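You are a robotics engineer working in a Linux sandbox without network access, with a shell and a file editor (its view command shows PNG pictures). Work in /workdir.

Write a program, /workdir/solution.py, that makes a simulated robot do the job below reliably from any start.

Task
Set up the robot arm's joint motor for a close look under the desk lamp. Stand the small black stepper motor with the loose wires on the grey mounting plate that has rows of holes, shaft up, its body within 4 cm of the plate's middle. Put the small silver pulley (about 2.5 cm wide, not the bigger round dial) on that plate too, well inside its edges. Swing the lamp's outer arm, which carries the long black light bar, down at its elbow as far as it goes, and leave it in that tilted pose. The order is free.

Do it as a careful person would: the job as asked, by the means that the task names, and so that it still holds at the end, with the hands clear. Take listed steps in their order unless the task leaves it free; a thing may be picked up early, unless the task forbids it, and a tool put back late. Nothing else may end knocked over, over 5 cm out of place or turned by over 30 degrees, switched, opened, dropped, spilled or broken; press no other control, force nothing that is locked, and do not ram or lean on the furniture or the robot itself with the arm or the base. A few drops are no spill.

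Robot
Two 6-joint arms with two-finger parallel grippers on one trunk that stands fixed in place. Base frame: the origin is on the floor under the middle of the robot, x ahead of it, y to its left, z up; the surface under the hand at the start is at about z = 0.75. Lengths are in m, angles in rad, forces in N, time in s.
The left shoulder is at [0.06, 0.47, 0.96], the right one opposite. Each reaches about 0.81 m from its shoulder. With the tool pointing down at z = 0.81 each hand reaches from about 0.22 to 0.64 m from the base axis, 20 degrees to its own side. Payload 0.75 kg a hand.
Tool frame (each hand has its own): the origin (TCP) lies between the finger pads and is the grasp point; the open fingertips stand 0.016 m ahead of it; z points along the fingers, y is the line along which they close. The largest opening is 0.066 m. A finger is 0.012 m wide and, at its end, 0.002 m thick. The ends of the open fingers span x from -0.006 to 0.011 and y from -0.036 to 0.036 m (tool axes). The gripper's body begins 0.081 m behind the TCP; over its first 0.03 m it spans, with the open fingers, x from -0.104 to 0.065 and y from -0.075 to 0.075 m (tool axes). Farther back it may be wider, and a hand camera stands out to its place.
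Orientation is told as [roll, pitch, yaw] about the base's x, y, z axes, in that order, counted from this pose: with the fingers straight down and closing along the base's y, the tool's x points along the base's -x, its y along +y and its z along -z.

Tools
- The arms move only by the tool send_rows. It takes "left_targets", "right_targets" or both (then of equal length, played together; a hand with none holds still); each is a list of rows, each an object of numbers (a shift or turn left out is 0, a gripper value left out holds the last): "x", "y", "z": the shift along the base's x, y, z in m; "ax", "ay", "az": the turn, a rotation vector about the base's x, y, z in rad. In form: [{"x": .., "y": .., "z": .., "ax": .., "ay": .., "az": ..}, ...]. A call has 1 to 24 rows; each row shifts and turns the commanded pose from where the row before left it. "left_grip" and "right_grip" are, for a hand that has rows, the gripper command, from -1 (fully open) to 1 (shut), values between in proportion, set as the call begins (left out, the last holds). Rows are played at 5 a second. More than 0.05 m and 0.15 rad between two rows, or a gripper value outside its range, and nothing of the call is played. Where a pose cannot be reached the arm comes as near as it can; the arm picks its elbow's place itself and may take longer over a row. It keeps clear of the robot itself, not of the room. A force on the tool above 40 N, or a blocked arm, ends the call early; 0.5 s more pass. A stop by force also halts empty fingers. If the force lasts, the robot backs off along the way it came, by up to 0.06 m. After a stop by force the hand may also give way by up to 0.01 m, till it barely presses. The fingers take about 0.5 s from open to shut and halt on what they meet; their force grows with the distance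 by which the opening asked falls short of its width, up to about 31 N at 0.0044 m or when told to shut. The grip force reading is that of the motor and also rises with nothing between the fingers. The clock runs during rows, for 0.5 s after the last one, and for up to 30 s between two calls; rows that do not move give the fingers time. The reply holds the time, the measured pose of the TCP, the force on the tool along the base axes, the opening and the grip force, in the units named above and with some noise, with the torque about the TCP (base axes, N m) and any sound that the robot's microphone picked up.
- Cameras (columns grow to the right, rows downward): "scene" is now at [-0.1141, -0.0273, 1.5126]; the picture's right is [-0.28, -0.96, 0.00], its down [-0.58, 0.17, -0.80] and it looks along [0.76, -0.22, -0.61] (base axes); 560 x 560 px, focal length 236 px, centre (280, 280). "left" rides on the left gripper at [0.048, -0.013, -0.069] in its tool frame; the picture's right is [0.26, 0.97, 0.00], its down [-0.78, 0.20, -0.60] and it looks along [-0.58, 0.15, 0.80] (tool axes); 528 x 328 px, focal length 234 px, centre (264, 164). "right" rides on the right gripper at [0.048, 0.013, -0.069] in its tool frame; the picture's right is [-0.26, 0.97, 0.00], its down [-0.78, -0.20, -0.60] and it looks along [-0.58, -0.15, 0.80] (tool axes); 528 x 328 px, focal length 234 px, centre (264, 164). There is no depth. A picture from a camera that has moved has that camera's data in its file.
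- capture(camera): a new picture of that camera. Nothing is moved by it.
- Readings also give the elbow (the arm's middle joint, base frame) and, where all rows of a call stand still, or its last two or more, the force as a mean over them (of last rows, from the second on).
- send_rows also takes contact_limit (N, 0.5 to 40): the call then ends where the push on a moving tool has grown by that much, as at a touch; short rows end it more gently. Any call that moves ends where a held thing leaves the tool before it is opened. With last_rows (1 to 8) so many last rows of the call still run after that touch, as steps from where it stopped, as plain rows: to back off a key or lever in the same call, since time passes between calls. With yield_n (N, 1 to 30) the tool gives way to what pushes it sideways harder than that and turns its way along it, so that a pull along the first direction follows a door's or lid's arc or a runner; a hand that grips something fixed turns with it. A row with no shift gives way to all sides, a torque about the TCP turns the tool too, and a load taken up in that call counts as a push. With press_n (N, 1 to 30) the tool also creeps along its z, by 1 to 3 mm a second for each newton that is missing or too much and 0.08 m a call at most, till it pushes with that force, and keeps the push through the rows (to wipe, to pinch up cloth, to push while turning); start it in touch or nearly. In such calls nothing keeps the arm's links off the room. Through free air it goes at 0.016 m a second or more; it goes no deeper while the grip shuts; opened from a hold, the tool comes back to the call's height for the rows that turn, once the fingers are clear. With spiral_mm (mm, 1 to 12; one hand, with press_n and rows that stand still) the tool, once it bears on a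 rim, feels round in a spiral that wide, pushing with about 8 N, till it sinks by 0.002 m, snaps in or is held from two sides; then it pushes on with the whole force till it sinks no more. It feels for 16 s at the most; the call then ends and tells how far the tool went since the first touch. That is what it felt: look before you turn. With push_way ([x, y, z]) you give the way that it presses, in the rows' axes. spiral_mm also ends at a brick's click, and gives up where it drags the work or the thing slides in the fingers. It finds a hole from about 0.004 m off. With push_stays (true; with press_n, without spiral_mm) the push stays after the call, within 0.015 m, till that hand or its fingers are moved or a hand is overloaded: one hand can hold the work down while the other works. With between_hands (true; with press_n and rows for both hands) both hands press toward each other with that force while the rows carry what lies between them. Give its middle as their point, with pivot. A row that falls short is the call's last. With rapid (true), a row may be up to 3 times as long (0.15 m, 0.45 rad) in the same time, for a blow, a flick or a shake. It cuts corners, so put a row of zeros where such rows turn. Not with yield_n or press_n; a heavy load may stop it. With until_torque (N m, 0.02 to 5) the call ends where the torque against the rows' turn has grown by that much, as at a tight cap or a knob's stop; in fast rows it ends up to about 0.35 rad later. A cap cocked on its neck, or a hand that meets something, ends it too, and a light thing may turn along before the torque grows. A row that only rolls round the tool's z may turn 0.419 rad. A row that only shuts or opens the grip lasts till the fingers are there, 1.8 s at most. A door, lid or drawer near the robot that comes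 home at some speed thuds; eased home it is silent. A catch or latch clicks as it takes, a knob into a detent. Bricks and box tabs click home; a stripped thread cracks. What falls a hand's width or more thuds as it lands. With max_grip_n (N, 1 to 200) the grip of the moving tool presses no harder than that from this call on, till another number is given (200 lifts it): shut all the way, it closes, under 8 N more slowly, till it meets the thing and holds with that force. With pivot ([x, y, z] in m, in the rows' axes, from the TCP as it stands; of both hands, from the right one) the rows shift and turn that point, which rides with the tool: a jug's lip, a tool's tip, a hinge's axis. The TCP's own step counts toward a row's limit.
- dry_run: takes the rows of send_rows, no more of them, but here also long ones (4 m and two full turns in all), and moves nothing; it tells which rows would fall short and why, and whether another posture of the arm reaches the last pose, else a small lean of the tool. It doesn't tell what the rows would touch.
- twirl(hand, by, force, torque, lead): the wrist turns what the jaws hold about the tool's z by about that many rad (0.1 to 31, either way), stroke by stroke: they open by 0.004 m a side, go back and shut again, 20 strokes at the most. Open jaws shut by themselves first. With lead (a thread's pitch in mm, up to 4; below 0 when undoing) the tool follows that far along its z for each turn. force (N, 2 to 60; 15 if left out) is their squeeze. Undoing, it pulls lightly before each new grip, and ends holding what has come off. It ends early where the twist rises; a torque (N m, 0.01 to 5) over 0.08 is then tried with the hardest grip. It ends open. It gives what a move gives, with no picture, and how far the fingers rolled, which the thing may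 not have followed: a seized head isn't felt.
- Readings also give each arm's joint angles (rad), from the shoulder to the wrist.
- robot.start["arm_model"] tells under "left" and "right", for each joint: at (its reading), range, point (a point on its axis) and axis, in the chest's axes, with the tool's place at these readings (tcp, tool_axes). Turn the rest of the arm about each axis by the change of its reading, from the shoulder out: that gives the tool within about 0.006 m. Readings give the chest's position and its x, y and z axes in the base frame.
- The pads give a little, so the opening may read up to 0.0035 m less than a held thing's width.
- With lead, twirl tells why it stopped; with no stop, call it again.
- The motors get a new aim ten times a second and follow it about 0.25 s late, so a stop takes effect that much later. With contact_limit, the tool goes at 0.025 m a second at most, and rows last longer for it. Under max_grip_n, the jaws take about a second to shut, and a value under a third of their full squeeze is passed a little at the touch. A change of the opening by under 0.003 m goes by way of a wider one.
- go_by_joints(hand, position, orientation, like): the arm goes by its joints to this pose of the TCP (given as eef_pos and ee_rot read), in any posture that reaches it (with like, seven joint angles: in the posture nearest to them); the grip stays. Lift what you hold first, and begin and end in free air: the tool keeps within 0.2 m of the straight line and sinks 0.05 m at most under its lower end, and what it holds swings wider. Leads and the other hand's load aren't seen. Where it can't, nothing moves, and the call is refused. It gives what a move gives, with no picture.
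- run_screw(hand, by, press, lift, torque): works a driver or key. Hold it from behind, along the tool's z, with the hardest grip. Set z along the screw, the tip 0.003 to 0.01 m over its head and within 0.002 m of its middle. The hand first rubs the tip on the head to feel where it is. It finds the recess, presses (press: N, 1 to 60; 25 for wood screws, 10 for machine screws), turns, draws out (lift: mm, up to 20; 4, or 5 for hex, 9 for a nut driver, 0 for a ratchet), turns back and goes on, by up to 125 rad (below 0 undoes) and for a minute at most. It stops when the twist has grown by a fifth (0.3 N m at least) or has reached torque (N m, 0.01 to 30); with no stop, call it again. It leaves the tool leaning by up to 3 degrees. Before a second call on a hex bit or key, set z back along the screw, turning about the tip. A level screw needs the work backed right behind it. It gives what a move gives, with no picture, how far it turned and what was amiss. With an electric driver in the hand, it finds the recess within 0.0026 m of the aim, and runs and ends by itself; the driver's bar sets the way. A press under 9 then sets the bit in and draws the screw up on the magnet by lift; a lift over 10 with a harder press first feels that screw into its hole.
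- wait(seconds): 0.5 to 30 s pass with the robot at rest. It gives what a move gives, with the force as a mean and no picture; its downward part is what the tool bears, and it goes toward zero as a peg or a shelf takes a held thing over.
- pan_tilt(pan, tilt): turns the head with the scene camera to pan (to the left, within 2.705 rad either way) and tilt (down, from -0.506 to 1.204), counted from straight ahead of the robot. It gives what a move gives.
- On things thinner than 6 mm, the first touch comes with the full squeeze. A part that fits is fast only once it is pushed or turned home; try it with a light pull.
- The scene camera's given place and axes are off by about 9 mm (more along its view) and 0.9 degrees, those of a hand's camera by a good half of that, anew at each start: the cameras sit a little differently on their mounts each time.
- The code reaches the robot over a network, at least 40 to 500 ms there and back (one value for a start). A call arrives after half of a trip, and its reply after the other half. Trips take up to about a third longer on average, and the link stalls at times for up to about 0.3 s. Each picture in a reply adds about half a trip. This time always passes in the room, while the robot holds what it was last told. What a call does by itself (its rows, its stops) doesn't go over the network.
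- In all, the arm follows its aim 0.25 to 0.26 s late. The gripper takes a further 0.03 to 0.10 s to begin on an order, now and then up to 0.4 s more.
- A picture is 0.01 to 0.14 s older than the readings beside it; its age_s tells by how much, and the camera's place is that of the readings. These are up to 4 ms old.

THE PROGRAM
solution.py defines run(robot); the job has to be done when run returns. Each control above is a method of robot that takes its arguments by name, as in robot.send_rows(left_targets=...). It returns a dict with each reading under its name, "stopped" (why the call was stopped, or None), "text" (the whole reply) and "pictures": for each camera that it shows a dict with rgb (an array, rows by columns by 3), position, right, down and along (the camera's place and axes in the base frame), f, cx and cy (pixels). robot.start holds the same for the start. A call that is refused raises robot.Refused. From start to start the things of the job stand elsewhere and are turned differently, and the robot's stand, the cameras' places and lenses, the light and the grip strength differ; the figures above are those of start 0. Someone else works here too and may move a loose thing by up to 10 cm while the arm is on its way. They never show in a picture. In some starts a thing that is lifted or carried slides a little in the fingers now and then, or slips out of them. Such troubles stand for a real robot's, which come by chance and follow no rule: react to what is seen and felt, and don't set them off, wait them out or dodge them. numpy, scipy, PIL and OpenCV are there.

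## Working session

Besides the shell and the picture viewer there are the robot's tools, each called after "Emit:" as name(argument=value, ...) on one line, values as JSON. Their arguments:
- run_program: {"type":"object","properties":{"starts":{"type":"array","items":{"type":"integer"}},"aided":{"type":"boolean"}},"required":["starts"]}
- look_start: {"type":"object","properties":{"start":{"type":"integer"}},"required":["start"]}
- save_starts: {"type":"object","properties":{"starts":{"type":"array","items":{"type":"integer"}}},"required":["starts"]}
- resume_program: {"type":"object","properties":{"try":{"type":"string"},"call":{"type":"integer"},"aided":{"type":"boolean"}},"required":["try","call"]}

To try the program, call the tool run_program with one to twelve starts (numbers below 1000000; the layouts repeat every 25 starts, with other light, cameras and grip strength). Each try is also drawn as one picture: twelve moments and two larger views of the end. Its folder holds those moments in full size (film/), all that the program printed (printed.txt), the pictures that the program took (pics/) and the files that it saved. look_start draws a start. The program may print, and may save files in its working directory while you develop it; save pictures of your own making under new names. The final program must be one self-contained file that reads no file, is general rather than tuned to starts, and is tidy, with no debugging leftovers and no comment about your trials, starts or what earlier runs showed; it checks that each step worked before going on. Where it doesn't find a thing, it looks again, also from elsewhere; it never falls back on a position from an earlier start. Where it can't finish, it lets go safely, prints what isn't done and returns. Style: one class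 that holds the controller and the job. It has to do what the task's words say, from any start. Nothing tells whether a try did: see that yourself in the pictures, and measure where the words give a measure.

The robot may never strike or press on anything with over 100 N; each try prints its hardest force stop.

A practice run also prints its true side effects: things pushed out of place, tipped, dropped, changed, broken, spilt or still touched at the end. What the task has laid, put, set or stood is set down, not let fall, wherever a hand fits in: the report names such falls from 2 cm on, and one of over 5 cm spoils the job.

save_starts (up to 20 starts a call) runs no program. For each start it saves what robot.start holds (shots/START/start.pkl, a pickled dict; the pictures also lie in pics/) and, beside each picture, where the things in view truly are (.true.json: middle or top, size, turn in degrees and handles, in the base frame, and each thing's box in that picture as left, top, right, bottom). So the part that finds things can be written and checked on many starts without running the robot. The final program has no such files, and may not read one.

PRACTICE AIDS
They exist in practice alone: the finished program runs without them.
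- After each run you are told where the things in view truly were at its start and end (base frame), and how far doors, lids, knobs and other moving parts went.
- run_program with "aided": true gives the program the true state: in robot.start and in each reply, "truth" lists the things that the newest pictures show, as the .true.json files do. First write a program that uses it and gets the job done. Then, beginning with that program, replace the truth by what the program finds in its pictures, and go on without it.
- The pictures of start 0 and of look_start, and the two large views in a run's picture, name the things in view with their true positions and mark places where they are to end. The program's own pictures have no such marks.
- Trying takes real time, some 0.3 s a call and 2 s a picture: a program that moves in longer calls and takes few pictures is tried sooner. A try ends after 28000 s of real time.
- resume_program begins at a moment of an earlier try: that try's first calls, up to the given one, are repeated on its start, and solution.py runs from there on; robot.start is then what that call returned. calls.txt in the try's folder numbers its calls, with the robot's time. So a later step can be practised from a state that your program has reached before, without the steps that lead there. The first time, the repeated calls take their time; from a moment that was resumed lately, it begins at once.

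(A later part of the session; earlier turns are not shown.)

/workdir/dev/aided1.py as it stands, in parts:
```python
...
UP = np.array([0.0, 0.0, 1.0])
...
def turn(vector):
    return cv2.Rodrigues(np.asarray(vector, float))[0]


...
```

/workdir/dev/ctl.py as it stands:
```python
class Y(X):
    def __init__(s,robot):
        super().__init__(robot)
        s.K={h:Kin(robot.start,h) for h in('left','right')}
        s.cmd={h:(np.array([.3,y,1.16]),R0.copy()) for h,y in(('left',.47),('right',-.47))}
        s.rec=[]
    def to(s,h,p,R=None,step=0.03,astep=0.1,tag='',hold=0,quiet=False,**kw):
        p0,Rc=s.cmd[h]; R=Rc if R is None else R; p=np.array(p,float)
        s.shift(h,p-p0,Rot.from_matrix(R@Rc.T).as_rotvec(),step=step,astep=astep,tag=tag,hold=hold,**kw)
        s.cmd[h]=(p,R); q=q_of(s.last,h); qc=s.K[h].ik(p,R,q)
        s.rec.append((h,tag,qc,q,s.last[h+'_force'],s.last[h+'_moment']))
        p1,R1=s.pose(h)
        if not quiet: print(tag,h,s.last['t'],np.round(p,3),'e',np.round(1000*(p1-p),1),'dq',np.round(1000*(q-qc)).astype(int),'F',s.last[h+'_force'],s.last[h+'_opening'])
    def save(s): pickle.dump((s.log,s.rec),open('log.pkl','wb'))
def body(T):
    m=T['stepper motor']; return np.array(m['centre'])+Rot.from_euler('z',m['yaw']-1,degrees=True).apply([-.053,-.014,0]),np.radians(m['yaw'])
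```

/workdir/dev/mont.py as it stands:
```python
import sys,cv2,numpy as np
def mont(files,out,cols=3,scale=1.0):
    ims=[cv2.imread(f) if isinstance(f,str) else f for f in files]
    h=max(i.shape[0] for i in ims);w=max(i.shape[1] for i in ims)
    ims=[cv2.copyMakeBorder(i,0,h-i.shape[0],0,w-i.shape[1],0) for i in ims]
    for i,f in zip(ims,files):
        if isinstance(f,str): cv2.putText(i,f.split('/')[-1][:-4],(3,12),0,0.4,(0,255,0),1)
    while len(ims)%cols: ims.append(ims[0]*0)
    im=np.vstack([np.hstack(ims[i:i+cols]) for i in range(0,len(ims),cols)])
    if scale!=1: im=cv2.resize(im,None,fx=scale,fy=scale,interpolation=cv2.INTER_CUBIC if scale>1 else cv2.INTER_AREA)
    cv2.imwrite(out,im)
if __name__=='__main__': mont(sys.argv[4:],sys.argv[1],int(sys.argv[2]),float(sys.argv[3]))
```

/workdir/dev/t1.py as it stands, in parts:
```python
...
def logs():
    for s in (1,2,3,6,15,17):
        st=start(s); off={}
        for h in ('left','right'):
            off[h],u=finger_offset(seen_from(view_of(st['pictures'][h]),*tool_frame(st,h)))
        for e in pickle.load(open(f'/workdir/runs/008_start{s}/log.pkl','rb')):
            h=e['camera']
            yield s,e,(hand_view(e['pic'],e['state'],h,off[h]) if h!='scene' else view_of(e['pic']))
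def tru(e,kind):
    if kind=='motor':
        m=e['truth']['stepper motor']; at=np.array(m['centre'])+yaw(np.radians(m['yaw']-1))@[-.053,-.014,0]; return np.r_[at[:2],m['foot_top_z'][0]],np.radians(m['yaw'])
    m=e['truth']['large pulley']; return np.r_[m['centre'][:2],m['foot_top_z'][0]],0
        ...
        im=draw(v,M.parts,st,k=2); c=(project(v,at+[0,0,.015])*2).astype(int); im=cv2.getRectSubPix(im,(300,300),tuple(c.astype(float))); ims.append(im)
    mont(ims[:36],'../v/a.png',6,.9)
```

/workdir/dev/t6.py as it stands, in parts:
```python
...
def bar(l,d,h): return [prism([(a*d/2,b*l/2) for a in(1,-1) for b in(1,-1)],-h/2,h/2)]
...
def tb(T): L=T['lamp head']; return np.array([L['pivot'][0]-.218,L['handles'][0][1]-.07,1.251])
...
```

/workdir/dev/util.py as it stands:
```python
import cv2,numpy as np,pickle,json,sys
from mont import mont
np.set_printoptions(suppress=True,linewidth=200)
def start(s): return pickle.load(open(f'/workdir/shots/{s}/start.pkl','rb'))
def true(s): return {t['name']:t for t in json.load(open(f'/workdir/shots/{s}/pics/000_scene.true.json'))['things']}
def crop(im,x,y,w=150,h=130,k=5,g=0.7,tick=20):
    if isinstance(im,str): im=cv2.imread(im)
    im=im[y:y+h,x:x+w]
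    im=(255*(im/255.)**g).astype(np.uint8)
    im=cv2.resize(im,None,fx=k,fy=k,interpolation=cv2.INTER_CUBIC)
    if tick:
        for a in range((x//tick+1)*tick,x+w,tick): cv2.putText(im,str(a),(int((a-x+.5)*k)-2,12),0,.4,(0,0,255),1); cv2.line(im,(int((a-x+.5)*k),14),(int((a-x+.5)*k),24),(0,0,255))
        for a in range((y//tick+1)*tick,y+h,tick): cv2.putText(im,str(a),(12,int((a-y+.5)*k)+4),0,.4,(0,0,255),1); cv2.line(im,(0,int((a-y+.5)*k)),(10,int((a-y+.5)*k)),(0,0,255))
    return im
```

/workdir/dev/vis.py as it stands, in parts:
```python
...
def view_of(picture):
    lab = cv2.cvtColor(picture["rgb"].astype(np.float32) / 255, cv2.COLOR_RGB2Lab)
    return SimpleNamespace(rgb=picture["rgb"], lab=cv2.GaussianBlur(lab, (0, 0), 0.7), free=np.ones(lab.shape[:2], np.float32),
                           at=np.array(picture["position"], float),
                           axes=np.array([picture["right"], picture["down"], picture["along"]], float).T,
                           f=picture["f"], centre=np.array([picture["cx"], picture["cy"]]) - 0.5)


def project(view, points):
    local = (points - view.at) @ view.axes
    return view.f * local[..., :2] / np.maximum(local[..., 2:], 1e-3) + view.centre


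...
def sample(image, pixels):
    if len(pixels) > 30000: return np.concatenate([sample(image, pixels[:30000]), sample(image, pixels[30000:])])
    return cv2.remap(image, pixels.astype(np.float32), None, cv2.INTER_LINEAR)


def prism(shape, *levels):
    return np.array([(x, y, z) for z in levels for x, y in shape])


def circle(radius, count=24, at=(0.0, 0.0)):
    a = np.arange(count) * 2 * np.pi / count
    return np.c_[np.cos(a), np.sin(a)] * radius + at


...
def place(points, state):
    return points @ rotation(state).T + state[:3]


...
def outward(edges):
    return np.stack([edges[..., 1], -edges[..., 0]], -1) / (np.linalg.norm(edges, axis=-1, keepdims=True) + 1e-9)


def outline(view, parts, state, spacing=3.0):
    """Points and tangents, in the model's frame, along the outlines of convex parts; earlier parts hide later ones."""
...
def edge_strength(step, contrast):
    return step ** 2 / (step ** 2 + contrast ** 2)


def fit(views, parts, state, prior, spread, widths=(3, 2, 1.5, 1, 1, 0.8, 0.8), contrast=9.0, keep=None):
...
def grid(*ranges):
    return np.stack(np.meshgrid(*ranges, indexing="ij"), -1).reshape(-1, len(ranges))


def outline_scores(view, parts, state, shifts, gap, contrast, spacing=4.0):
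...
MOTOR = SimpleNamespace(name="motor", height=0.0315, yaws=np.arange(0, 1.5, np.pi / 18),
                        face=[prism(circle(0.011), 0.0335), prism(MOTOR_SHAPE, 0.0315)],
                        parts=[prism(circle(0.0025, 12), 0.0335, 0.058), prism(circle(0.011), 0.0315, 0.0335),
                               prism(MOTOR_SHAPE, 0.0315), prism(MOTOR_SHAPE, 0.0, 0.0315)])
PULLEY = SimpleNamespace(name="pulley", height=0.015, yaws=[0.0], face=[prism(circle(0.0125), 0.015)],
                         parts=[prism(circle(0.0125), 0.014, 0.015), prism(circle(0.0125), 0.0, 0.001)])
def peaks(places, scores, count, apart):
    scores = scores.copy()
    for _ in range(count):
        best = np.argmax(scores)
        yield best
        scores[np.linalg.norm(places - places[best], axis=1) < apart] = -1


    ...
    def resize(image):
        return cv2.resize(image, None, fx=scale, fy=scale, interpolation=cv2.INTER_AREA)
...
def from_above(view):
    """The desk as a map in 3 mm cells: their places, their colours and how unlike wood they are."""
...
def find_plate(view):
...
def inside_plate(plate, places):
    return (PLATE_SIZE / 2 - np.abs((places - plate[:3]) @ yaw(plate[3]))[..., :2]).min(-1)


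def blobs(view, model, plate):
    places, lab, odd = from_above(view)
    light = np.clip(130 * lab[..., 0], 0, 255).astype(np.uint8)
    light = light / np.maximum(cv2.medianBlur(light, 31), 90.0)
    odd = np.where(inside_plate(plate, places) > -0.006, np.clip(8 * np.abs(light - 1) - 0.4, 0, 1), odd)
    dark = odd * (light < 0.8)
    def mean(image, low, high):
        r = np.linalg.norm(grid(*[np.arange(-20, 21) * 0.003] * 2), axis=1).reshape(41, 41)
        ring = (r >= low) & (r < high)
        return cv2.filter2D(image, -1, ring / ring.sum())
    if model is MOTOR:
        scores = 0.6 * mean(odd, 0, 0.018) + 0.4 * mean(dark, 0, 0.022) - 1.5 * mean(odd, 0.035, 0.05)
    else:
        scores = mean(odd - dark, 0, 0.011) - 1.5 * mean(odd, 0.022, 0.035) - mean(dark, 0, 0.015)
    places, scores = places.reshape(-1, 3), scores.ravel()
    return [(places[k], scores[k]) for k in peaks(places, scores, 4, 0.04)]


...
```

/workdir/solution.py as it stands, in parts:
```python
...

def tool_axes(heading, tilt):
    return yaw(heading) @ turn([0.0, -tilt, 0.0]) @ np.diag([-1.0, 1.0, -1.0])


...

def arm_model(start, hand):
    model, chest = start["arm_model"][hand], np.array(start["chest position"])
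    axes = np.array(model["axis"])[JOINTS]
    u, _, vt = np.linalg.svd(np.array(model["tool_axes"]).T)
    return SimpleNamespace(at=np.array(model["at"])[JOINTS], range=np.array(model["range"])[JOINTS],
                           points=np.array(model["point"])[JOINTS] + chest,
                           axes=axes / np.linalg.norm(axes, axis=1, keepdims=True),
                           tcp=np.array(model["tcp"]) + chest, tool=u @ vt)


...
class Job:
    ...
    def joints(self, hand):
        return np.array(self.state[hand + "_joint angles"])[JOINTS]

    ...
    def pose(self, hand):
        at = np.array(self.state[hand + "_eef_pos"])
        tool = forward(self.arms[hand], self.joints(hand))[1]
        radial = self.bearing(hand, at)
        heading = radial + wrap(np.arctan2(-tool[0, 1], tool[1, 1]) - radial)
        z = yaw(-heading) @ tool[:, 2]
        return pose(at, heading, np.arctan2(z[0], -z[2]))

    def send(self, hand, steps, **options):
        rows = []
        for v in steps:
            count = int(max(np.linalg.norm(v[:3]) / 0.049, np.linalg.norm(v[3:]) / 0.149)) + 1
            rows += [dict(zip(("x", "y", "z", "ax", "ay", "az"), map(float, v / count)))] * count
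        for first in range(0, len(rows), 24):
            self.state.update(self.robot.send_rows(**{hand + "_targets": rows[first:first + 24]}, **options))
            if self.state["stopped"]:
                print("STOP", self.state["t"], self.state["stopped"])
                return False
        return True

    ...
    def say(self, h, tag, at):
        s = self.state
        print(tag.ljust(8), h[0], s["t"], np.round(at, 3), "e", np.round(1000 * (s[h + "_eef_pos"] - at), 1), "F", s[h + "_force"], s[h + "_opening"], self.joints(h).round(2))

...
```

```bash
cd /workdir/dev; python - <<'E'
s=open('vis.py').read()
i=s.index('    light = np.clip(130'); j=s.index('    def mean(image, low')
s=s[:i]+'''    coded = np.clip(lab * [130, 260, 260] + [0, 80, 30], 0, 255).astype(np.uint8)
    change = coded.astype(float) - cv2.medianBlur(coded, 31)
    odd = np.where(inside_plate(plate, places) > 0.008, np.clip(np.linalg.norm(change * [0.6, 1, 1], axis=2) / 16 - 0.4, 0, 1),
                   odd * (inside_plate(plate, places) < -0.012))
    dark = odd * (change[..., 0] < -30)
'''+s[j:]
s+='''

BAR_PARTS = [prism(grid([-0.019, 0.019], [-0.1965, 0.1965]), -0.0055, 0.0055)]
ELBOW = np.array([0.218, 0.0, 0.007])


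def dark_scores(view, state, shifts, gap):
    points, tangents = outline(view, BAR_PARTS, state, 2.5)
    pixels = project(view, place(points, state) + shifts[:, None])
    across = gap * outward(project(view, place(points + tangents, state)) - project(view, place(points, state)))
    outer, inner = (sample(view.lab[..., 0].copy(), pixels + d) for d in (across, -across))
    strength, ends = edge_strength(np.maximum(outer - inner, 0.0), 10.0) * (inner < 25), np.abs(tangents[:, 1]) < 5e-4
    return 0.7 * strength[:, ~ends].mean(1) + 0.3 * strength[:, ends].mean(1)


def find_bar(view, plate):
    wide, fine = np.arange(-0.25, 0.251, 0.02), np.arange(-0.04, 0.041, 0.005)
    above, shifts = np.r_[plate[:3] + 0.5 * UP, plate[3], 0, 0], grid(wide, wide, np.arange(-0.2, 0.2, 0.006))
    shifts = np.vstack([shifts[k] + grid(fine, fine, fine) for k in peaks(shifts, dark_scores(view, above, shifts, 2.0), 4, 0.06)])
    scores = dark_scores(view, above, shifts, 1.5)
    start = above + np.r_[shifts[scores.argmax()], 0, 0, 0]
    return fit([view], BAR_PARTS, start, start, np.array([0.03, 0.03, 0.03, 0.015, 0.015, 0.01]), (1.5, 1, 1, 0.8, 0.8))[0], scores.max()
'''
open('vis.py','w').write(s)
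E
cat > t8.py <<'E'
from t6 import *
def bl(v,M,at,plate,bias):
    b=blobs(v,M,plate); k=np.argmin([np.linalg.norm((p-at)[:2]) for p,_ in b]); e=(b[k][0]-at)[:2]
    return f"{M.name[0]} rank{k} e{((e-bias)*1000).round(0)} {[round(float(x),2) for _,x in b[:3]]}"
E=[];rk=[]
for s in range(25):
    v=view_of(start(s)['pictures']['scene']); b=tb(true(s))+[0,.013,0]; pl=find_plate(v)[0]; o=find_bar(v,pl); E.append(np.r_[1000*(o[0][:3]-b),100*o[1]])
    d=dict(truth=true(s)); rk.append([bl(v,M,tru(d,M.name)[0],pl,0)[6] for M in (MOTOR,PULLEY)])
print(np.round(E).T, rk)
for s,e,v in logs():
    P=np.array(e['truth']['mounting plate']['top'])
    if e['tag']=='survey': plate=find_plate(v)[0]; B=find_bar(v,plate)[0]; v0=v
    if e['tag'] in ('after pulley','after motor','end'):
        b=(plate[:3]-P)[:2]; print(s,e['tag'],bl(v,MOTOR,tru(e,'motor')[0],plate,b),bl(v,PULLEY,tru(e,'pulley')[0],plate,b))
    if e['tag'] in ('end',):
        pv=B[:3]+ELBOW; A=np.radians(np.arange(-4,64,.5))
        sc=[outline_scores(v,BAR_PARTS,np.r_[pv-turn([0,-a,0])@ELBOW,B[3],0,-a],grid([0],[-.004,0,.004],[0]),1.5,5.,2.).max() for a in A]
        print('   ',e['tag'],[(np.degrees(A[k]).round(1).item(),round(float(sc[k]),2)) for k in peaks(A[:,None],np.array(sc),3,.05)], e['truth']['lamp head']['now'])
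E
export OMP_NUM_THREADS=1 OPENBLAS_NUM_THREADS=1; time python t8.py
```

```text
[[  3.   7.   6.   3.   8.  -2.  11.   7.  -1.  -3.  -3.   1.   3.  -7.  -4. -14. -15.   5.  -6.   6.  11.  -5. -17.  -3.  -3.]
 [  4.   2.   0.   1.   4. -12.  11.  14.  21. -12.  -2.  -0.   1.   6.   2.   8.   6.  -6.  11.   1.   6. -10.   3.   6.  -5.]
 [ 11.  -3.   8.  14.   9.   1.  -8.  -6.   0.  -1.   0.  -9.   3.   6.  11.  13.   3.  11.  14. -20.   1.   1.  19.  -7.   4.]
 [ 79.  81.  82.  77.  77.  76.  82.  76.  80.  80.  82.  76.  82.  81.  80.  81.  78.  77.  80.  77.  81.  80.  80.  80.  80.]] [['0', '0'], ['0', '0'], ['0', '0'], ['0', '0'], ['0', '0'], ['0', '0'], ['0', '0'], ['0', '0'], ['0', '0'], ['0', '0'], ['0', '0'], ['0', '0'], ['0', '0'], ['0', '0'], ['0', '0'], ['0', '0'], ['0', '0'], ['0', '0'], ['0', '0'], ['0', '0'], ['0', '0'], ['0', '0'], ['0', '0'], ['0', '0'], ['0', '0']]
1 after pulley m rank0 e[-7. -1.] [0.81, 0.52, 0.44] p rank1 e[ 7. -4.] [0.89, 0.89, 0.8]
1 after motor m rank0 e[13.  1.] [0.62, 0.51, 0.4] p rank1 e[ 7. -4.] [0.9, 0.89, 0.87]
1 end m rank0 e[13.  1.] [0.55, 0.49, 0.42] p rank0 e[ 7. -4.] [0.91, 0.9, 0.89]
    end [(42.0, 0.41), (24.5, 0.41), (45.0, 0.41)] 25.0
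2 after pulley m rank0 e[-6. -1.] [0.93, 0.5, 0.41] p rank2 e[11. -3.] [0.94, 0.93, 0.86]
2 after motor m rank0 e[18.  0.] [0.57, 0.49, 0.42] p rank3 e[11. -3.] [0.94, 0.92, 0.91]
2 end m rank0 e[15.  0.] [0.5, 0.5, 0.41] p rank3 e[11. -3.] [0.92, 0.92, 0.91]
    end [(41.5, 0.44), (44.5, 0.41), (47.5, 0.39)] 24.5
3 after pulley m rank0 e[-5.  0.] [0.86, 0.48, 0.46] p rank1 e[13. -2.] [0.93, 0.89, 0.85]
3 after motor m rank0 e[18. -2.] [0.61, 0.49, 0.44] p rank1 e[10. -5.] [0.92, 0.87, 0.85]
3 end m rank1 e[18. -2.] [0.52, 0.5, 0.46] p rank2 e[13. -5.] [0.93, 0.89, 0.85]
    end [(42.5, 0.43), (45.5, 0.4), (53.5, 0.38)] 24.9
6 after pulley m rank0 e[ 9. -2.] [0.51, 0.49, 0.38] p rank0 e[-2. -4.] [1.0, 0.93, 0.92]
6 after motor m rank0 e[13.  0.] [0.7, 0.47, 0.38] p rank0 e[-2. -4.] [1.0, 0.93, 0.93]
6 end m rank0 e[13.  0.] [0.6, 0.5, 0.39] p rank0 e[-2. -1.] [1.0, 0.94, 0.94]
    end [(60.0, 0.47), (63.0, 0.46), (57.0, 0.45)] 25.0
15 after pulley m rank0 e[-7.  1.] [0.9, 0.49, 0.37] p rank2 e[13. -5.] [0.9, 0.89, 0.88]
15 after motor m rank0 e[18. -3.] [0.66, 0.48, 0.38] p rank2 e[13. -5.] [0.9, 0.89, 0.88]
15 end m rank0 e[12.  0.] [0.56, 0.51, 0.43] p rank1 e[13. -5.] [0.91, 0.89, 0.87]
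    end [(47.5, 0.47), (50.5, 0.45), (44.5, 0.45)] 25.0
17 after pulley m rank0 e[-2.  4.] [0.86, 0.55, 0.47] p rank2 e[11. -5.] [0.93, 0.92, 0.85]
17 after motor m rank1 e[20. -4.] [0.79, 0.53, 0.43] p rank3 e[11. -5.] [0.93, 0.93, 0.91]
17 end m rank2 e[14.  2.] [0.49, 0.44, 0.43] p rank3 e[11. -5.] [0.93, 0.92, 0.91]
    end [(46.5, 0.41), (62.0, 0.4), (53.0, 0.39)] 25.0
real	1m16.340s
user	1m0.701s
sys	0m20.314s
```

```bash
cd /workdir/dev; cat > t4.py <<'E'
from t1 import *
ims=[]
for s,e,v in logs():
  if e['tag']=='survey': plate=find_plate(v)[0]
  if e['tag'] in('survey','after motor') and s in (2,17):
    places,lab,odd=from_above(v)
    im=sample(v.rgb,project(v,places))[...,::-1].copy()
    for M,c in((MOTOR,(0,0,255)),(PULLEY,(0,160,0))):
        for i,(p,sc) in enumerate(blobs(v,M,plate)): cv2.putText(im,f'{i}:{sc:.2f}',(int((p[1]+.7)/.003)+4,int((p[0]-.12)/.003)),0,.3,c,1); cv2.circle(im,(int((p[1]+.7)/.003),int((p[0]-.12)/.003)),1,c)
    ims+=[im]
mont(ims,'../v/a.png',2,1.7)
E
python t4.py
```

```text
(no output)
```

View /workdir/v/a.png

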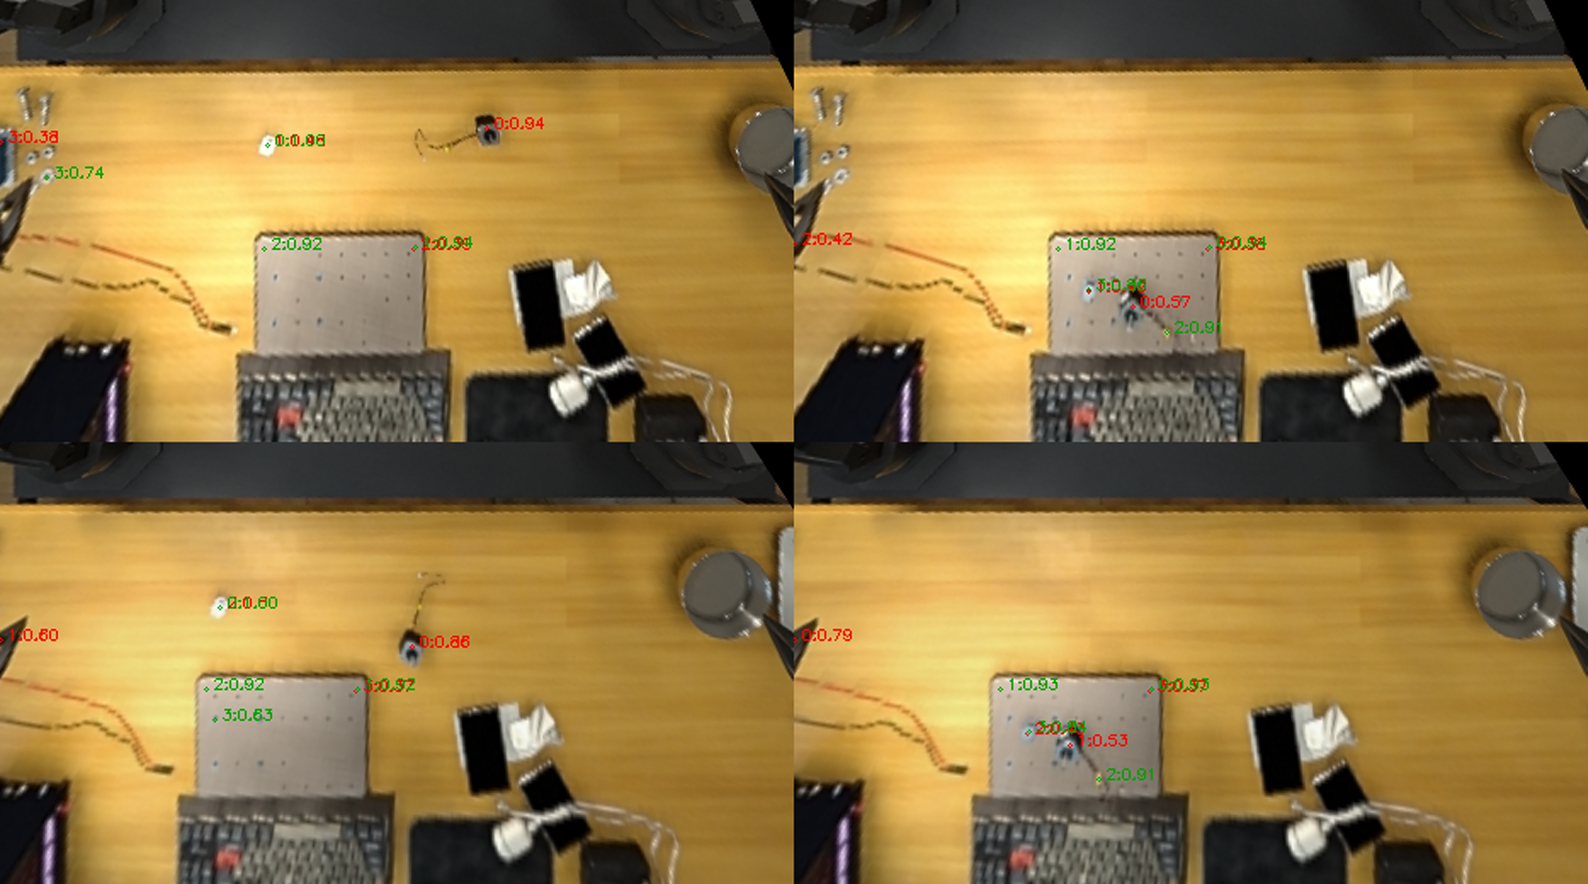

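```bash
cd /workdir/dev; grep -n -i "cmd\|command" ctl.py ctl2.py | head -50; sed -n 1,60p ../runs/008_start2/printed.txt | cut -c1-150
```

```text
ctl.py:5:        s.cmd={h:(np.array([.3,y,1.16]),R0.copy()) for h,y in(('left',.47),('right',-.47))}
ctl.py:8:        p0,Rc=s.cmd[h]; R=Rc if R is None else R; p=np.array(p,float)
ctl.py:10:        s.cmd[h]=(p,R); q=q_of(s.last,h); qc=s.K[h].ik(p,R,q)
ctl2.py:1:LAG_NEG=np.array([5,36,26,5,0,7])*1e-3   # joint minus command while the joint moves toward lower readings
park     l 2.0 [0.27 0.5  0.98] e [1.9 0.  8. ] F [-0.4, -1.0, 6.1] 0.0662 [-0.14 -0.46  2.26  0.    1.33 -0.15]
park     r 4.0 [ 0.27 -0.5   0.98] e [0.8 0.7 6.5] F [-0.8, 1.8, 7.2] 0.0661 [-0.14 -0.46  2.26  0.    1.33 -0.15]
view     r 6.3 [ 0.342 -0.246  0.9  ] e [-0.1  0.5 -0.9] F [-9.2, -7.3, 1.3] 0.0661 [ 0.68  0.14  1.96 -0.    1.05  0.01]
PLAN pulley right [0.67 0.3  0.5  0.3 ] [ 0.601 -0.172  0.766]
in0.08   r 7.7 [ 0.331 -0.255  0.842] e [0.4 0.7 0.3] F [10.9, 8.6, -7.4] 0.0661 [ 0.67  0.09  2.31  0.01  0.45 -0.01]
in0.035  r 9.2 [ 0.35  -0.24   0.803] e [ 1.5 -0.6 -1.9] F [-7.5, -8.9, 6.7] 0.0661 [ 0.67  0.26  2.25 -0.01  0.32  0.01]
in0.008  r 10.5 [ 0.361 -0.231  0.779] e [-1.   0.5 -0.5] F [-5.7, -7.2, 6.9] 0.0661 [0.67 0.36 2.21 0.   0.27 0.  ]
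in0.0    r 11.4 [ 0.364 -0.228  0.772] e [2.  1.1 0.2] F [-5.2, -5.4, 6.4] 0.0661 [ 0.67  0.39  2.18  0.01  0.27 -0.01]
opening 0.0235
lift     r 14.3 [ 0.367 -0.227  0.802] e [-1.3 -0.7  0.1] F [2.3, 0.4, -11.8] 0.0235 [ 0.67  0.3   2.17 -0.01  0.38  0.01]
   truth z 0.78 1
carry    r 18.3 [ 0.598 -0.174  0.802] e [-3.7 -4.2 -4.8] F [-21.1, -11.2, 1.6] 0.0235 [ 0.5   0.9   1.05 -0.    0.9   0.  ]
   truth z 0.775 1
lower    r 19.4 [ 0.598 -0.174  0.794] e [ 1.5 -1.1  0. ] F [-22.7, -11.5, 2.0] 0.0235 [0.5  0.93 1.   0.   0.91 0.  ]
feel     r 20.4 [ 0.599 -0.175  0.791] e [0.9 0.6 0.1] F [5.8, 2.9, 3.8] 0.0235 [0.5  0.94 1.   0.   0.9  0.  ]
feel     r 21.4 [ 0.599 -0.175  0.788] e [1.3 0.9 2.9] F [4.2, 1.2, 4.3] 0.0235 [0.5  0.94 1.   0.   0.9  0.  ]
feel     r 22.4 [ 0.599 -0.175  0.785] e [1.2 1.  3.9] F [3.6, 1.9, 6.2] 0.0235 [0.5  0.94 1.01 0.   0.89 0.  ]
feel     r 23.4 [ 0.599 -0.175  0.782] e [1.3 1.1 5.8] F [-4.4, -2.7, 8.9] 0.0235 [0.5  0.94 1.01 0.   0.88 0.  ]
feel     r 24.4 [ 0.599 -0.175  0.779] e [2.4 1.5 8.7] F [5.4, 2.0, 10.4] 0.0235 [0.5  0.94 1.01 0.   0.88 0.  ]
   truth z 0.766 0 expected 0.7879 0.7876
out      r 28.4 [ 0.563 -0.197  0.857] e [-5.   1.2 -3.7] F [17.8, 10.4, -5.3] 0.0662 [ 0.5   0.67  1.29 -0.    0.89  0.01]
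RESULT pulley [ 0.003 -0.002  0.   ] 0
park     r 32.0 [ 0.27 -0.5   0.98] e [ 4.1 -1.7 12.3] F [12.8, -1.8, 1.3] 0.0662 [-0.15 -0.47  2.25  0.    1.34 -0.16]
view     l 34.7 [0.315 0.188 0.9  ] e [-1.1 -3.2 -0.2] F [-7.6, 9.7, -1.4] 0.0662 [ 0.85  0.2   1.87 -0.    1.07  0.01]
PLAN motor left [-1.47  0.    0.97  0.  ] [0.41 0.04 0.75]
in0.08   l 36.7 [0.334 0.183 0.853] e [ 1.9 -1.5  0.6] F [-8.5, 6.4, 3.0] 0.0662 [ 0.8   0.33  1.85  0.    0.96 -0.66]
in0.035  l 38.2 [0.336 0.172 0.808] e [-2.   2.2 -2.8] F [-5.5, 7.1, 4.4] 0.0662 [ 0.83  0.44  1.86 -0.01  0.86 -0.64]
in0.008  l 39.6 [0.336 0.166 0.781] e [ 3.3 -5.   2.4] F [-7.3, 10.2, 4.6] 0.0662 [ 0.83  0.51  1.84  0.    0.78 -0.63]
in0.0    l 40.3 [0.336 0.164 0.773] e [ 0.3 -0.8 -0.5] F [-7.7, 9.6, 4.5] 0.0662 [ 0.84  0.54  1.83  0.    0.78 -0.64]
opening 0.0342
lift     l 43.2 [0.337 0.162 0.802] e [ 0.1 -0.5  1.2] F [1.1, 1.4, -11.3] 0.0342 [ 0.84  0.47  1.82 -0.    0.86 -0.63]
   truth z 0.781 0
carry    l 52.8 [0.41  0.04  0.802] e [-3.4  1.4 -3.3] F [-14.8, 18.1, 0.1] 0.0342 [ 0.89  0.9   1.02 -0.    1.24  1.86]
   truth z 0.769 1
lower    l 54.3 [0.41  0.04  0.778] e [2.3 0.2 1.5] F [-14.9, 16.3, 3.6] 0.0342 [0.88 0.93 1.02 0.   1.18 1.85]
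feel     l 55.3 [0.412 0.04  0.777] e [ 0.8 -0.3  2.4] F [-11.2, 13.8, 6.0] 0.0342 [0.88 0.93 1.02 0.   1.18 1.85]
feel     l 56.3 [0.412 0.04  0.774] e [ 1.3 -1.1  5.3] F [-12.6, 13.6, 8.6] 0.0342 [0.88 0.93 1.02 0.   1.18 1.85]
feel     l 57.2 [0.412 0.04  0.771] e [ 1.7 -1.5  8.3] F [-14.0, 16.7, 10.4] 0.0342 [0.88 0.93 1.02 0.   1.17 1.85]
   truth z 0.747 2 expected 0.7723 0.7791
out      l 62.5 [0.404 0.023 0.859] e [ 0.2 -3.5  3.3] F [0.9, 1.2, -8.0] 0.066 [0.92 0.88 0.84 0.01 1.42 1.88]
RESULT motor [ 0.00017362 -0.01210689  0.        ] 0
view     l 66.3 [0.39  0.053 0.9  ] e [ 3.6  2.5 -0.2] F [14.9, -20.4, -0.8] 0.066 [ 0.89  0.7   1.05  0.01  1.4  -0.01]
PLAN motor right [0.96 0.45 0.63 0.45] [ 0.621 -0.1    0.766]
park     l 70.1 [0.27 0.5  0.98] e [-3.  -1.5 11.3] F [10.7, 0.7, 1.1] 0.066 [-0.13 -0.49  2.27 -0.    1.34 -0.15]
in0.08   r 74.3 [ 0.378 -0.018  0.838] e [ 0.5  2.5 -5.2] F [-7.8, -11.6, 3.0] 0.0662 [ 0.96  0.59  1.54 -0.    0.56  0.  ]
in0.035  r 75.8 [0.395 0.006 0.803] e [ 0.4  0.1 -1.7] F [-10.2, -13.2, 4.9] 0.0662 [ 0.96  0.73  1.41  0.01  0.55 -0.02]
in0.008  r 77.2 [0.405 0.021 0.781] e [ 0.6 -0.7  0.2] F [-10.4, -15.5, 2.9] 0.0662 [ 0.96  0.82  1.32  0.    0.56 -0.01]
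in0.0    r 78.0 [0.408 0.025 0.775] e [-0.6 -0.  -0.6] F [-11.4, -16.2, 4.4] 0.0662 [ 0.96  0.85  1.28 -0.    0.56 -0.  ]
opening 0.0345
lift     r 80.9 [0.407 0.026 0.804] e [-1.5 -2.2 -9.4] F [2.1, 1.5, -11.7] 0.0345 [ 0.96  0.81  1.28 -0.    0.62  0.01]
   truth z 0.768 1
carry    r 85.0 [ 0.618 -0.102  0.804] e [ 0.9 -0.3  5.9] F [-25.0, -15.9, 1.5] 0.0345 [ 0.57  1.04  0.77  0.04  0.87 -0.09]
   truth z 0.786 1
lower    r 86.3 [ 0.618 -0.102  0.796] e [ 1.7 -0.1  1.6] F [-11.7, -8.8, 3.0] 0.0345 [ 0.57  1.07  0.75  0.04  0.86 -0.06]
feel     r 87.3 [ 0.62  -0.102  0.795] e [0.4 0.6 2.1] F [-1.9, -2.6, 4.7] 0.0345 [ 0.57  1.07  0.75  0.04  0.86 -0.06]
feel     r 88.3 [ 0.62  -0.102  0.792] e [0.  0.6 0.2] F [-8.7, -7.6, 3.2] 0.0345 [ 0.57  1.08  0.75  0.04  0.85 -0.06]
feel     r 89.2 [ 0.62  -0.102  0.789] e [0.1 0.8 1.1] F [-12.9, -8.6, 4.9] 0.0345 [ 0.57  1.08  0.75  0.04  0.85 -0.06]
feel     r 90.2 [ 0.62  -0.102  0.786] e [1.2 1.4 4.2] F [-6.0, -3.6, 6.3] 0.0345 [ 0.57  1.08  0.75  0.04  0.84 -0.06]
feel     r 91.2 [ 0.62  -0.102  0.783] e [1.4 1.5 7. ] F [-20.6, -14.0, 8.8] 0.0345 [ 0.57  1.08  0.75  0.04  0.84 -0.06]
   truth z 0.766 1 expected 0.7904 0.7901
```

```bash
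cd /workdir/dev; tail -32 ../runs/008_start2/printed.txt | cut -c1-150; cat ../runs/009_start6/printed.txt | cut -c1-400 | head -12
```

```text
feel     r 90.2 [ 0.62  -0.102  0.786] e [1.2 1.4 4.2] F [-6.0, -3.6, 6.3] 0.0345 [ 0.57  1.08  0.75  0.04  0.84 -0.06]
feel     r 91.2 [ 0.62  -0.102  0.783] e [1.4 1.5 7. ] F [-20.6, -14.0, 8.8] 0.0345 [ 0.57  1.08  0.75  0.04  0.84 -0.06]
   truth z 0.766 1 expected 0.7904 0.7901
out      r 95.3 [ 0.577 -0.132  0.851] e [-1.4 -1.2 -2.8] F [21.0, 13.6, -4.4] 0.0659 [ 0.57  0.76  1.18  0.03  0.75 -0.08]
RESULT motor [0.00585469 0.00133779 0.        ] 0
park     r 99.0 [ 0.27 -0.5   0.98] e [ 0.7  3.9 13.8] F [12.8, -0.2, 1.4] 0.0659 [-0.13 -0.48  2.26  0.    1.34 -0.13]
lamp1    r 102.6 [ 0.418 -0.219  1.241] e [-3.3 -5.6 -4.7] F [-6.9, -9.9, -8.0] 0.0659 [ 0.92 -0.13  1.42 -0.77  1.23  0.95]
lamp2    r 104.0 [ 0.438 -0.219  1.301] e [1.3 0.9 0.5] F [-10.8, -10.8, -15.9] 0.0659 [ 0.87  0.04  1.   -0.72  1.38  0.74]
lamp3    r 105.7 [ 0.548 -0.219  1.301] e [-0.2  1.5  0.8] F [-12.9, -10.3, -12.6] 0.0659 [ 0.7   0.2   0.94 -0.81  1.02  0.76]
arc      r 110.9 [ 0.594 -0.219  1.142] e [ 0.6 -0.7  4.1] F [-0.9, 0.5, 8.1] 0.066 [ 0.64  0.24  1.59 -1.79  0.66  1.91]
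a35.2    r 111.7 [ 0.594 -0.219  1.142] e [ 0.1 -1.7  0.6] F [-0.4, -1.1, 5.4] 0.0663 [ 0.64  0.24  1.6  -1.78  0.66  1.9 ]
a36.1    r 112.5 [ 0.596 -0.219  1.139] e [ 0.3 -1.4  1.3] F [-9.4, -6.8, 3.3] 0.0658 [ 0.64  0.25  1.6  -1.8   0.66  1.91]
a36.9    r 113.2 [ 0.598 -0.219  1.137] e [ 0.4 -1.5  0.4] F [-2.8, -0.4, 7.0] 0.0657 [ 0.64  0.26  1.6  -1.82  0.66  1.93]
a37.9    r 114.0 [ 0.601 -0.219  1.134] e [ 0.6 -1.2  0.1] F [-0.3, 0.0, 8.1] 0.0656 [ 0.63  0.27  1.6  -1.85  0.66  1.97]
a39.0    r 114.8 [ 0.603 -0.219  1.131] e [ 0.4 -1.2  0.3] F [-10.3, -8.3, 3.4] 0.0657 [ 0.63  0.28  1.59 -1.86  0.66  1.98]
a40.0    r 115.6 [ 0.606 -0.219  1.128] e [-0.4 -1.3  1.1] F [-9.0, -8.8, 5.3] 0.0656 [ 0.63  0.28  1.59 -1.88  0.67  2.  ]
a40.7    r 116.4 [ 0.608 -0.219  1.126] e [ 0.7 -1.3 -0.5] F [-9.4, -6.0, 4.8] 0.0655 [ 0.62  0.3   1.59 -1.91  0.68  2.03]
a41.9    r 117.2 [ 0.611 -0.219  1.122] e [ 0.7 -0.2  0.2] F [-7.8, -6.2, 4.0] 0.0654 [ 0.62  0.31  1.59 -1.94  0.66  2.05]
a43.0    r 117.9 [ 0.614 -0.219  1.119] e [-0.7 -0.7  1.1] F [-6.7, -8.5, 7.1] 0.0658 [ 0.62  0.32  1.59 -1.96  0.67  2.07]
a43.7    r 118.7 [ 0.616 -0.219  1.118] e [-0.8 -0.6  0.6] F [-10.9, -7.6, 6.0] 0.0657 [ 0.61  0.33  1.59 -1.97  0.68  2.09]
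a44.4    r 119.5 [ 0.618 -0.219  1.116] e [ 0.3 -0.6 -0.2] F [-8.7, -8.7, 6.0] 0.0655 [ 0.61  0.34  1.58 -1.99  0.68  2.11]
a45.5    r 120.3 [ 0.621 -0.219  1.113] e [-1.4 -0.3  1.5] F [-18.8, -12.0, 4.6] 0.0651 [ 0.61  0.34  1.58 -2.    0.68  2.12]
a46.0    r 121.3 [ 0.622 -0.219  1.112] e [0.1 2.1 3. ] F [-13.3, -9.0, 7.7] 0.0654 [ 0.61  0.36  1.57 -2.01  0.68  2.13]
a46.5    r 122.1 [ 0.624 -0.219  1.111] e [-1.   2.1  4.1] F [-1.6, -0.9, 14.8] 0.0655 [ 0.61  0.36  1.57 -2.04  0.69  2.15]
a46.6    r 122.8 [ 0.624 -0.219  1.11 ] e [-1.2  1.9  3.7] F [-2.5, -0.3, 13.6] 0.0658 [ 0.61  0.36  1.57 -2.03  0.68  2.16]
away     r 125.2 [ 0.473 -0.217  1.154] e [  4.5   3.6 -45.9] F [12.5, 10.4, -2.2] 0.0659 [ 0.86  0.02  2.   -1.83  0.9   2.  ]
         r 128.9 [ 0.27 -0.5   1.06] e [ 1.6 -0.6  1.5] F [-6.4, 2.9, -8.5] 0.0659 [-0.2  -0.69  2.18  0.07  1.35 -0.22]
park     r 130.3 [ 0.27 -0.5   0.98] e [ 0.1 -1.  -1.9] F [-0.7, -1.6, 6.6] 0.0659 [-0.14 -0.45  2.28 -0.    1.31 -0.14]
```

```bash
cd /workdir/dev; cat > main.py <<'E'
"""Stands the stepper motor and the small pulley on the mounting plate and swings the lamp's outer arm down.

The head camera finds the things roughly. The hand cameras, calibrated on their own fingertips, guide each grasp.
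A state is [x, y, z, yaw, lean about x, lean about y] of a model. A pose is the TCP's place, the heading of the
fingers and their tilt forward from straight down.
"""
from types import SimpleNamespace

import cv2
import numpy as np


# Geometry

def turn(vector):
    return cv2.Rodrigues(np.asarray(vector, float))[0]


def turn_vector(matrix):
    return cv2.Rodrigues(np.ascontiguousarray(matrix))[0].ravel()


def yaw(angle):
    return turn([0.0, 0.0, angle])


def wrap(angle):
    return (angle + np.pi) % (2 * np.pi) - np.pi


def apart(a, b):
    return np.linalg.norm(a[:2] - b[:2])


def grid(*ranges):
    return np.stack(np.meshgrid(*ranges, indexing="ij"), -1).reshape(-1, len(ranges))


def circle(radius):
    angles = np.arange(24) * np.pi / 12
    return radius * np.c_[np.cos(angles), np.sin(angles)]


def octagon(half_x, half_y, cut):
    return np.vstack([grid([-1, 1], [-1, 1]) * half for half in ([half_x - cut, half_y], [half_x, half_y - cut])])


def prism(shape, *levels):
    return np.array([(x, y, z) for z in levels for x, y in shape])


def rotation(state):
    return turn([state[4], state[5], 0.0]) @ yaw(state[3])


def place(points, state):
    return points @ rotation(state).T + state[:3]


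# The things, as convex parts of which the earlier hide the later. "held" is the height at which a thing is gripped.

UP = np.array([0.0, 0.0, 1.0])
DESK_Z = 0.75
PLATE_HEIGHT = 0.016
PLATE_SIZE = np.array([0.207, 0.303])
PLATE_SHAPE = octagon(*PLATE_SIZE / 2, 0.008)
PLATE = [prism(PLATE_SHAPE, 0.0), prism(PLATE_SHAPE, 0.0, -PLATE_HEIGHT)]
MOTOR_SHAPE = octagon(0.0176, 0.0176, 0.0036)
MOTOR = SimpleNamespace(
    name="motor", width=0.035, height=0.0315, held=0.017, opening=0.066, goal=np.array([-0.003, 0.0, 0.0]),
    yaws=np.arange(9) * np.pi / 18, support=0.5, face=[prism(circle(0.011), 0.0335), prism(MOTOR_SHAPE, 0.0315)],
    parts=[prism(circle(0.0025), 0.0335, 0.058), prism(circle(0.011), 0.0315, 0.0335), prism(MOTOR_SHAPE, 0.0315),
           prism(MOTOR_SHAPE, 0.0, 0.0315)])
PULLEY = SimpleNamespace(
    name="pulley", width=0.025, height=0.015, held=0.0145, opening=0.052, goal=np.array([-0.022, -0.075, 0.0]),
    yaws=[0.0], support=0.42, face=[prism(circle(0.0125), 0.015)],
    parts=[prism(circle(0.0125), 0.014, 0.015), prism(circle(0.0125), 0.0, 0.001)])
BAR = [prism(grid([-0.019, 0.019], [-0.1965, 0.1965]), -0.0055, 0.0055)]
BAR_TO_ELBOW = np.array([0.218, 0.0, 0.007])

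# The robot. A joint rests off its command by an amount between LAG_FORTH and LAG_BACK, by the way it last moved.

PARK = {"left": np.array([0.27, 0.50, 0.98]), "right": np.array([0.27, -0.50, 0.98])}
JOINTS = [0, 1, 3, 4, 5, 6]
LAG_BACK = np.array([4, 36, 26, 5, 0, 5]) * 1e-3
LAG_FORTH = np.array([-4, -3, 7, -5, -13, -5]) * 1e-3
LAG_RATE = np.array([2, 6, 3, 1, 2, 1])
FULL_OPENING = 0.066
PAD = np.array([0.0035, 0.0, 0.006])
FINGER = np.array([(-0.0015, 0.0, 0.016), (0.0085, 0.0, 0.016), (0.0085, 0.001, 0.016),
                   (-0.0163, 0.0, -0.055), (0.0237, 0.0, -0.055), (0.0237, 0.029, -0.055)])
CARRY_HEIGHT = 0.034


# Kinematics

def pose(at, heading, tilt):
    return SimpleNamespace(at=np.array(at, float), heading=heading, tilt=tilt)


def tool_axes(p):
    return yaw(p.heading) @ turn([0.0, -p.tilt, 0.0]) @ np.diag([-1.0, 1.0, -1.0])


def shifted(p, by):
    return pose(p.at + by, p.heading, p.tilt)


def backed_off(p, distance):
    return shifted(p, tool_axes(p) @ [0.25 * distance, 0.0, -distance])


def between(a, b, share):
    return pose(a.at + share * (b.at - a.at), a.heading + share * (b.heading - a.heading),
                a.tilt + share * (b.tilt - a.tilt))


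def holding(p, foot):
    """The pose that brings the point foot, told in the tool's frame, to p."""
    return shifted(p, -tool_axes(p) @ foot)


def gripping(model, p):
    return holding(shifted(p, model.held * UP), PAD)


def fingers(opening):
    return [(FINGER + [0.0, opening / 2, 0.0]) * [1, side, 1] for side in (1, -1)]


def row(step):
    return dict(zip(("x", "y", "z", "ax", "ay", "az"), map(float, step)))


def arm_model(start, hand):
    model, chest = start["arm_model"][hand], np.array(start["chest position"])
    axes = np.array(model["axis"])[JOINTS]
    u, _, vt = np.linalg.svd(np.array(model["tool_axes"]).T)
    return SimpleNamespace(at=np.array(model["at"])[JOINTS], range=np.array(model["range"])[JOINTS],
                           points=np.array(model["point"])[JOINTS] + chest,
                           axes=axes / np.linalg.norm(axes, axis=1, keepdims=True),
                           tcp=np.array(model["tcp"]) + chest, tool=u @ vt)


def forward(arm, q):
    rot, shift, points, axes = np.eye(3), np.zeros(3), [], []
    for point, axis, angle in zip(arm.points, arm.axes, q - arm.at):
        points.append(rot @ point + shift)
        axes.append(rot @ axis)
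        step = turn(axes[-1] * angle)
        rot, shift = step @ rot, step @ (shift - points[-1]) + points[-1]
    tcp, axes = rot @ arm.tcp + shift, np.array(axes)
    return tcp, rot @ arm.tool, np.vstack([np.cross(axes, tcp - np.array(points)).T, axes.T])


def inverse(arm, target, q):
    axes = tool_axes(target)
    for _ in range(25):
        tcp, tool, jacobian = forward(arm, q)
        miss = np.r_[target.at - tcp, turn_vector(axes @ tool.T)]
        if np.abs(miss).max() < 5e-5:
            return q
        step = np.linalg.solve(jacobian.T @ jacobian + 1e-6 * np.eye(6), jacobian.T @ miss)
        q = q + step * min(1.0, 0.3 / np.abs(step).max())
    return None


def joint_path(arm, q, poses, step, margin=0.0):
    """Joint angles along the poses, or None where they come near a joint's limit or a singular posture."""
    path = []
    for a, b in zip(poses, poses[1:]):
        swing = np.hypot(b.heading - a.heading, b.tilt - a.tilt)
        count = int(max(np.linalg.norm(b.at - a.at) / step, swing / (4 * step))) + 1
        for k in range(1, count + 1):
            before, q = q, inverse(arm, between(a, b, k / count), q)
            if q is None or np.abs(q - before).max() > 0.3 + 12 * step:
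                return None
            room = np.minimum(q - arm.range[:, 0], arm.range[:, 1] - q).min()
            if room < margin or q[2] < 0.3 + 3 * margin or abs(q[4]) < 0.05 + 2 * margin:
                return None
            path.append(q)
    return path


# Pictures and the fitting of models to their edges

def view_of(picture):
    lab = cv2.cvtColor(picture["rgb"].astype(np.float32) / 255, cv2.COLOR_RGB2Lab)
    return SimpleNamespace(lab=cv2.GaussianBlur(lab, (0, 0), 0.7), free=np.ones(lab.shape[:2], np.float32),
                           at=np.array(picture["position"], float),
                           axes=np.array([picture["right"], picture["down"], picture["along"]], float).T,
                           f=picture["f"], centre=np.array([picture["cx"], picture["cy"]]) - 0.5)


def changed(view, **fields):
    return SimpleNamespace(**{**vars(view), **fields})


def seen_from(view, origin, axes):
    return changed(view, at=(view.at - origin) @ axes, axes=axes.T @ view.axes)


def shrunk(view, scale):
    lab, free = (cv2.resize(image, None, fx=scale, fy=scale, interpolation=cv2.INTER_AREA)
                 for image in (view.lab, view.free))
    return changed(view, lab=cv2.GaussianBlur(lab, (0, 0), 0.71 - 0.7 * scale), free=free, f=view.f * scale,
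                   centre=(view.centre + 0.5) * scale - 0.5)


def project(view, points):
    local = (points - view.at) @ view.axes
    return view.f * local[..., :2] / np.maximum(local[..., 2:], 1e-3) + view.centre


def sample(image, pixels):
    return np.concatenate([cv2.remap(image, pixels[k:k + 30000].astype(np.float32), None, cv2.INTER_LINEAR)
                           for k in range(0, len(pixels), 30000)])


def hull(view, points):
    """Which of the points outline them all in the picture, and their pixels."""
    pixels = project(view, points)
    order = cv2.convexHull(pixels.astype(np.float32), returnPoints=False).ravel()
    return order, pixels[order]


def outward(edges):
    return np.stack([edges[..., 1], -edges[..., 0]], -1) / (np.linalg.norm(edges, axis=-1, keepdims=True) + 1e-9)


def outline(view, parts, state, spacing):
    """Points along the visible outlines of the parts, and short tangents at them, in the model's frame."""
    points, tangents, covers = [], [], []
    for part in parts:
        order, pixels = hull(view, place(part, state))
        edges, sides = np.roll(pixels, -1, 0) - pixels, part[np.roll(order, -1)] - part[order]
        ends = np.r_[0.0, np.cumsum(np.linalg.norm(edges, axis=1))]
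        count = int(np.clip(ends[-1] / spacing, 8, 400))
        along = np.interp((np.arange(count) + 0.5) / count * ends[-1], ends, np.arange(len(ends)))
        k = np.minimum(along.astype(int), len(order) - 1)
        on_edge = part[order[k]] + sides[k] * (along - k)[:, None]
        shown, keep = project(view, place(on_edge, state)), np.ones(count, bool)
        for corners, normals in covers:
            keep &= ((shown[:, None] - corners) * normals).sum(2).max(1) > 1.0
        covers.append((pixels, outward(edges)))
        points.append(on_edge[keep])
        tangents.append(sides[k][keep])
    tangents = np.vstack(tangents)
    return np.vstack(points), 1e-3 * tangents / (np.linalg.norm(tangents, axis=1, keepdims=True) + 1e-12)


def strength(step, contrast=10.0):
    return np.maximum(step, 0.0) ** 2 / (step ** 2 + contrast ** 2)


def peaks(places, scores, count, distance):
    scores = scores.copy()
    for _ in range(count):
        best = np.argmax(scores)
        yield best
        scores[np.linalg.norm(places - places[best], axis=1) < distance] = -np.inf


def edge_scores(view, parts, state, shifts, gap, spacing):
    """How much of the outline lies on edges of the picture, for each shift of the model."""
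    points, tangents = outline(view, parts, state, spacing)
    pixels = project(view, place(points, state) + shifts[:, None])
    normals = outward(project(view, place(points + tangents, state) + shifts[:, None]) - pixels)
    across, along = (np.linalg.norm(sample(view.lab, pixels + gap * way) - sample(view.lab, pixels - gap * way), axis=2)
                     for way in (normals, outward(normals)))
    free = sample(view.free, pixels) > 0.99
    return (strength(across - along) * free).sum(1) / np.maximum(free.sum(1), 0.75 * len(points))


def fit(view, parts, state, prior, spread, widths):
    """Pulls the outline onto the nearest edges, within ever fewer pixels. Gives the state and the share on edges."""
    state, spread = np.array(state, float), np.array(spread)
    for width in widths:
        points, tangents = outline(view, parts, state, 3.0)
        pixels = project(view, place(points, state))
        seen = sample(view.free, pixels[None])[0] > 0.99
        if seen.sum() < 12:
            return state, 0.0
        points, pixels = points[seen], pixels[seen]
        normals = outward(project(view, place(points + tangents[seen], state)) - pixels)
        reach = np.ceil(2.5 * width) + 1.5
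        across = np.arange(-reach, reach + 0.1, 0.5)
        profile = sample(view.lab, pixels[:, None] + across[:, None] * normals[:, None])
        step = np.linalg.norm(profile[:, 4:] - profile[:, :-4], axis=2)
        a, b, c = step[:, :-2], step[:, 1:-1], step[:, 2:]
        offset = across[3:-3] + np.clip(0.25 * (a - c) / np.minimum(a - 2 * b + c, -1e-6), -0.25, 0.25)
        belief = ((b > a) & (b >= c)) * strength(b, 9.0) * np.exp(-0.5 * (offset / width) ** 2)
        total = belief.sum(1) + 1e-9
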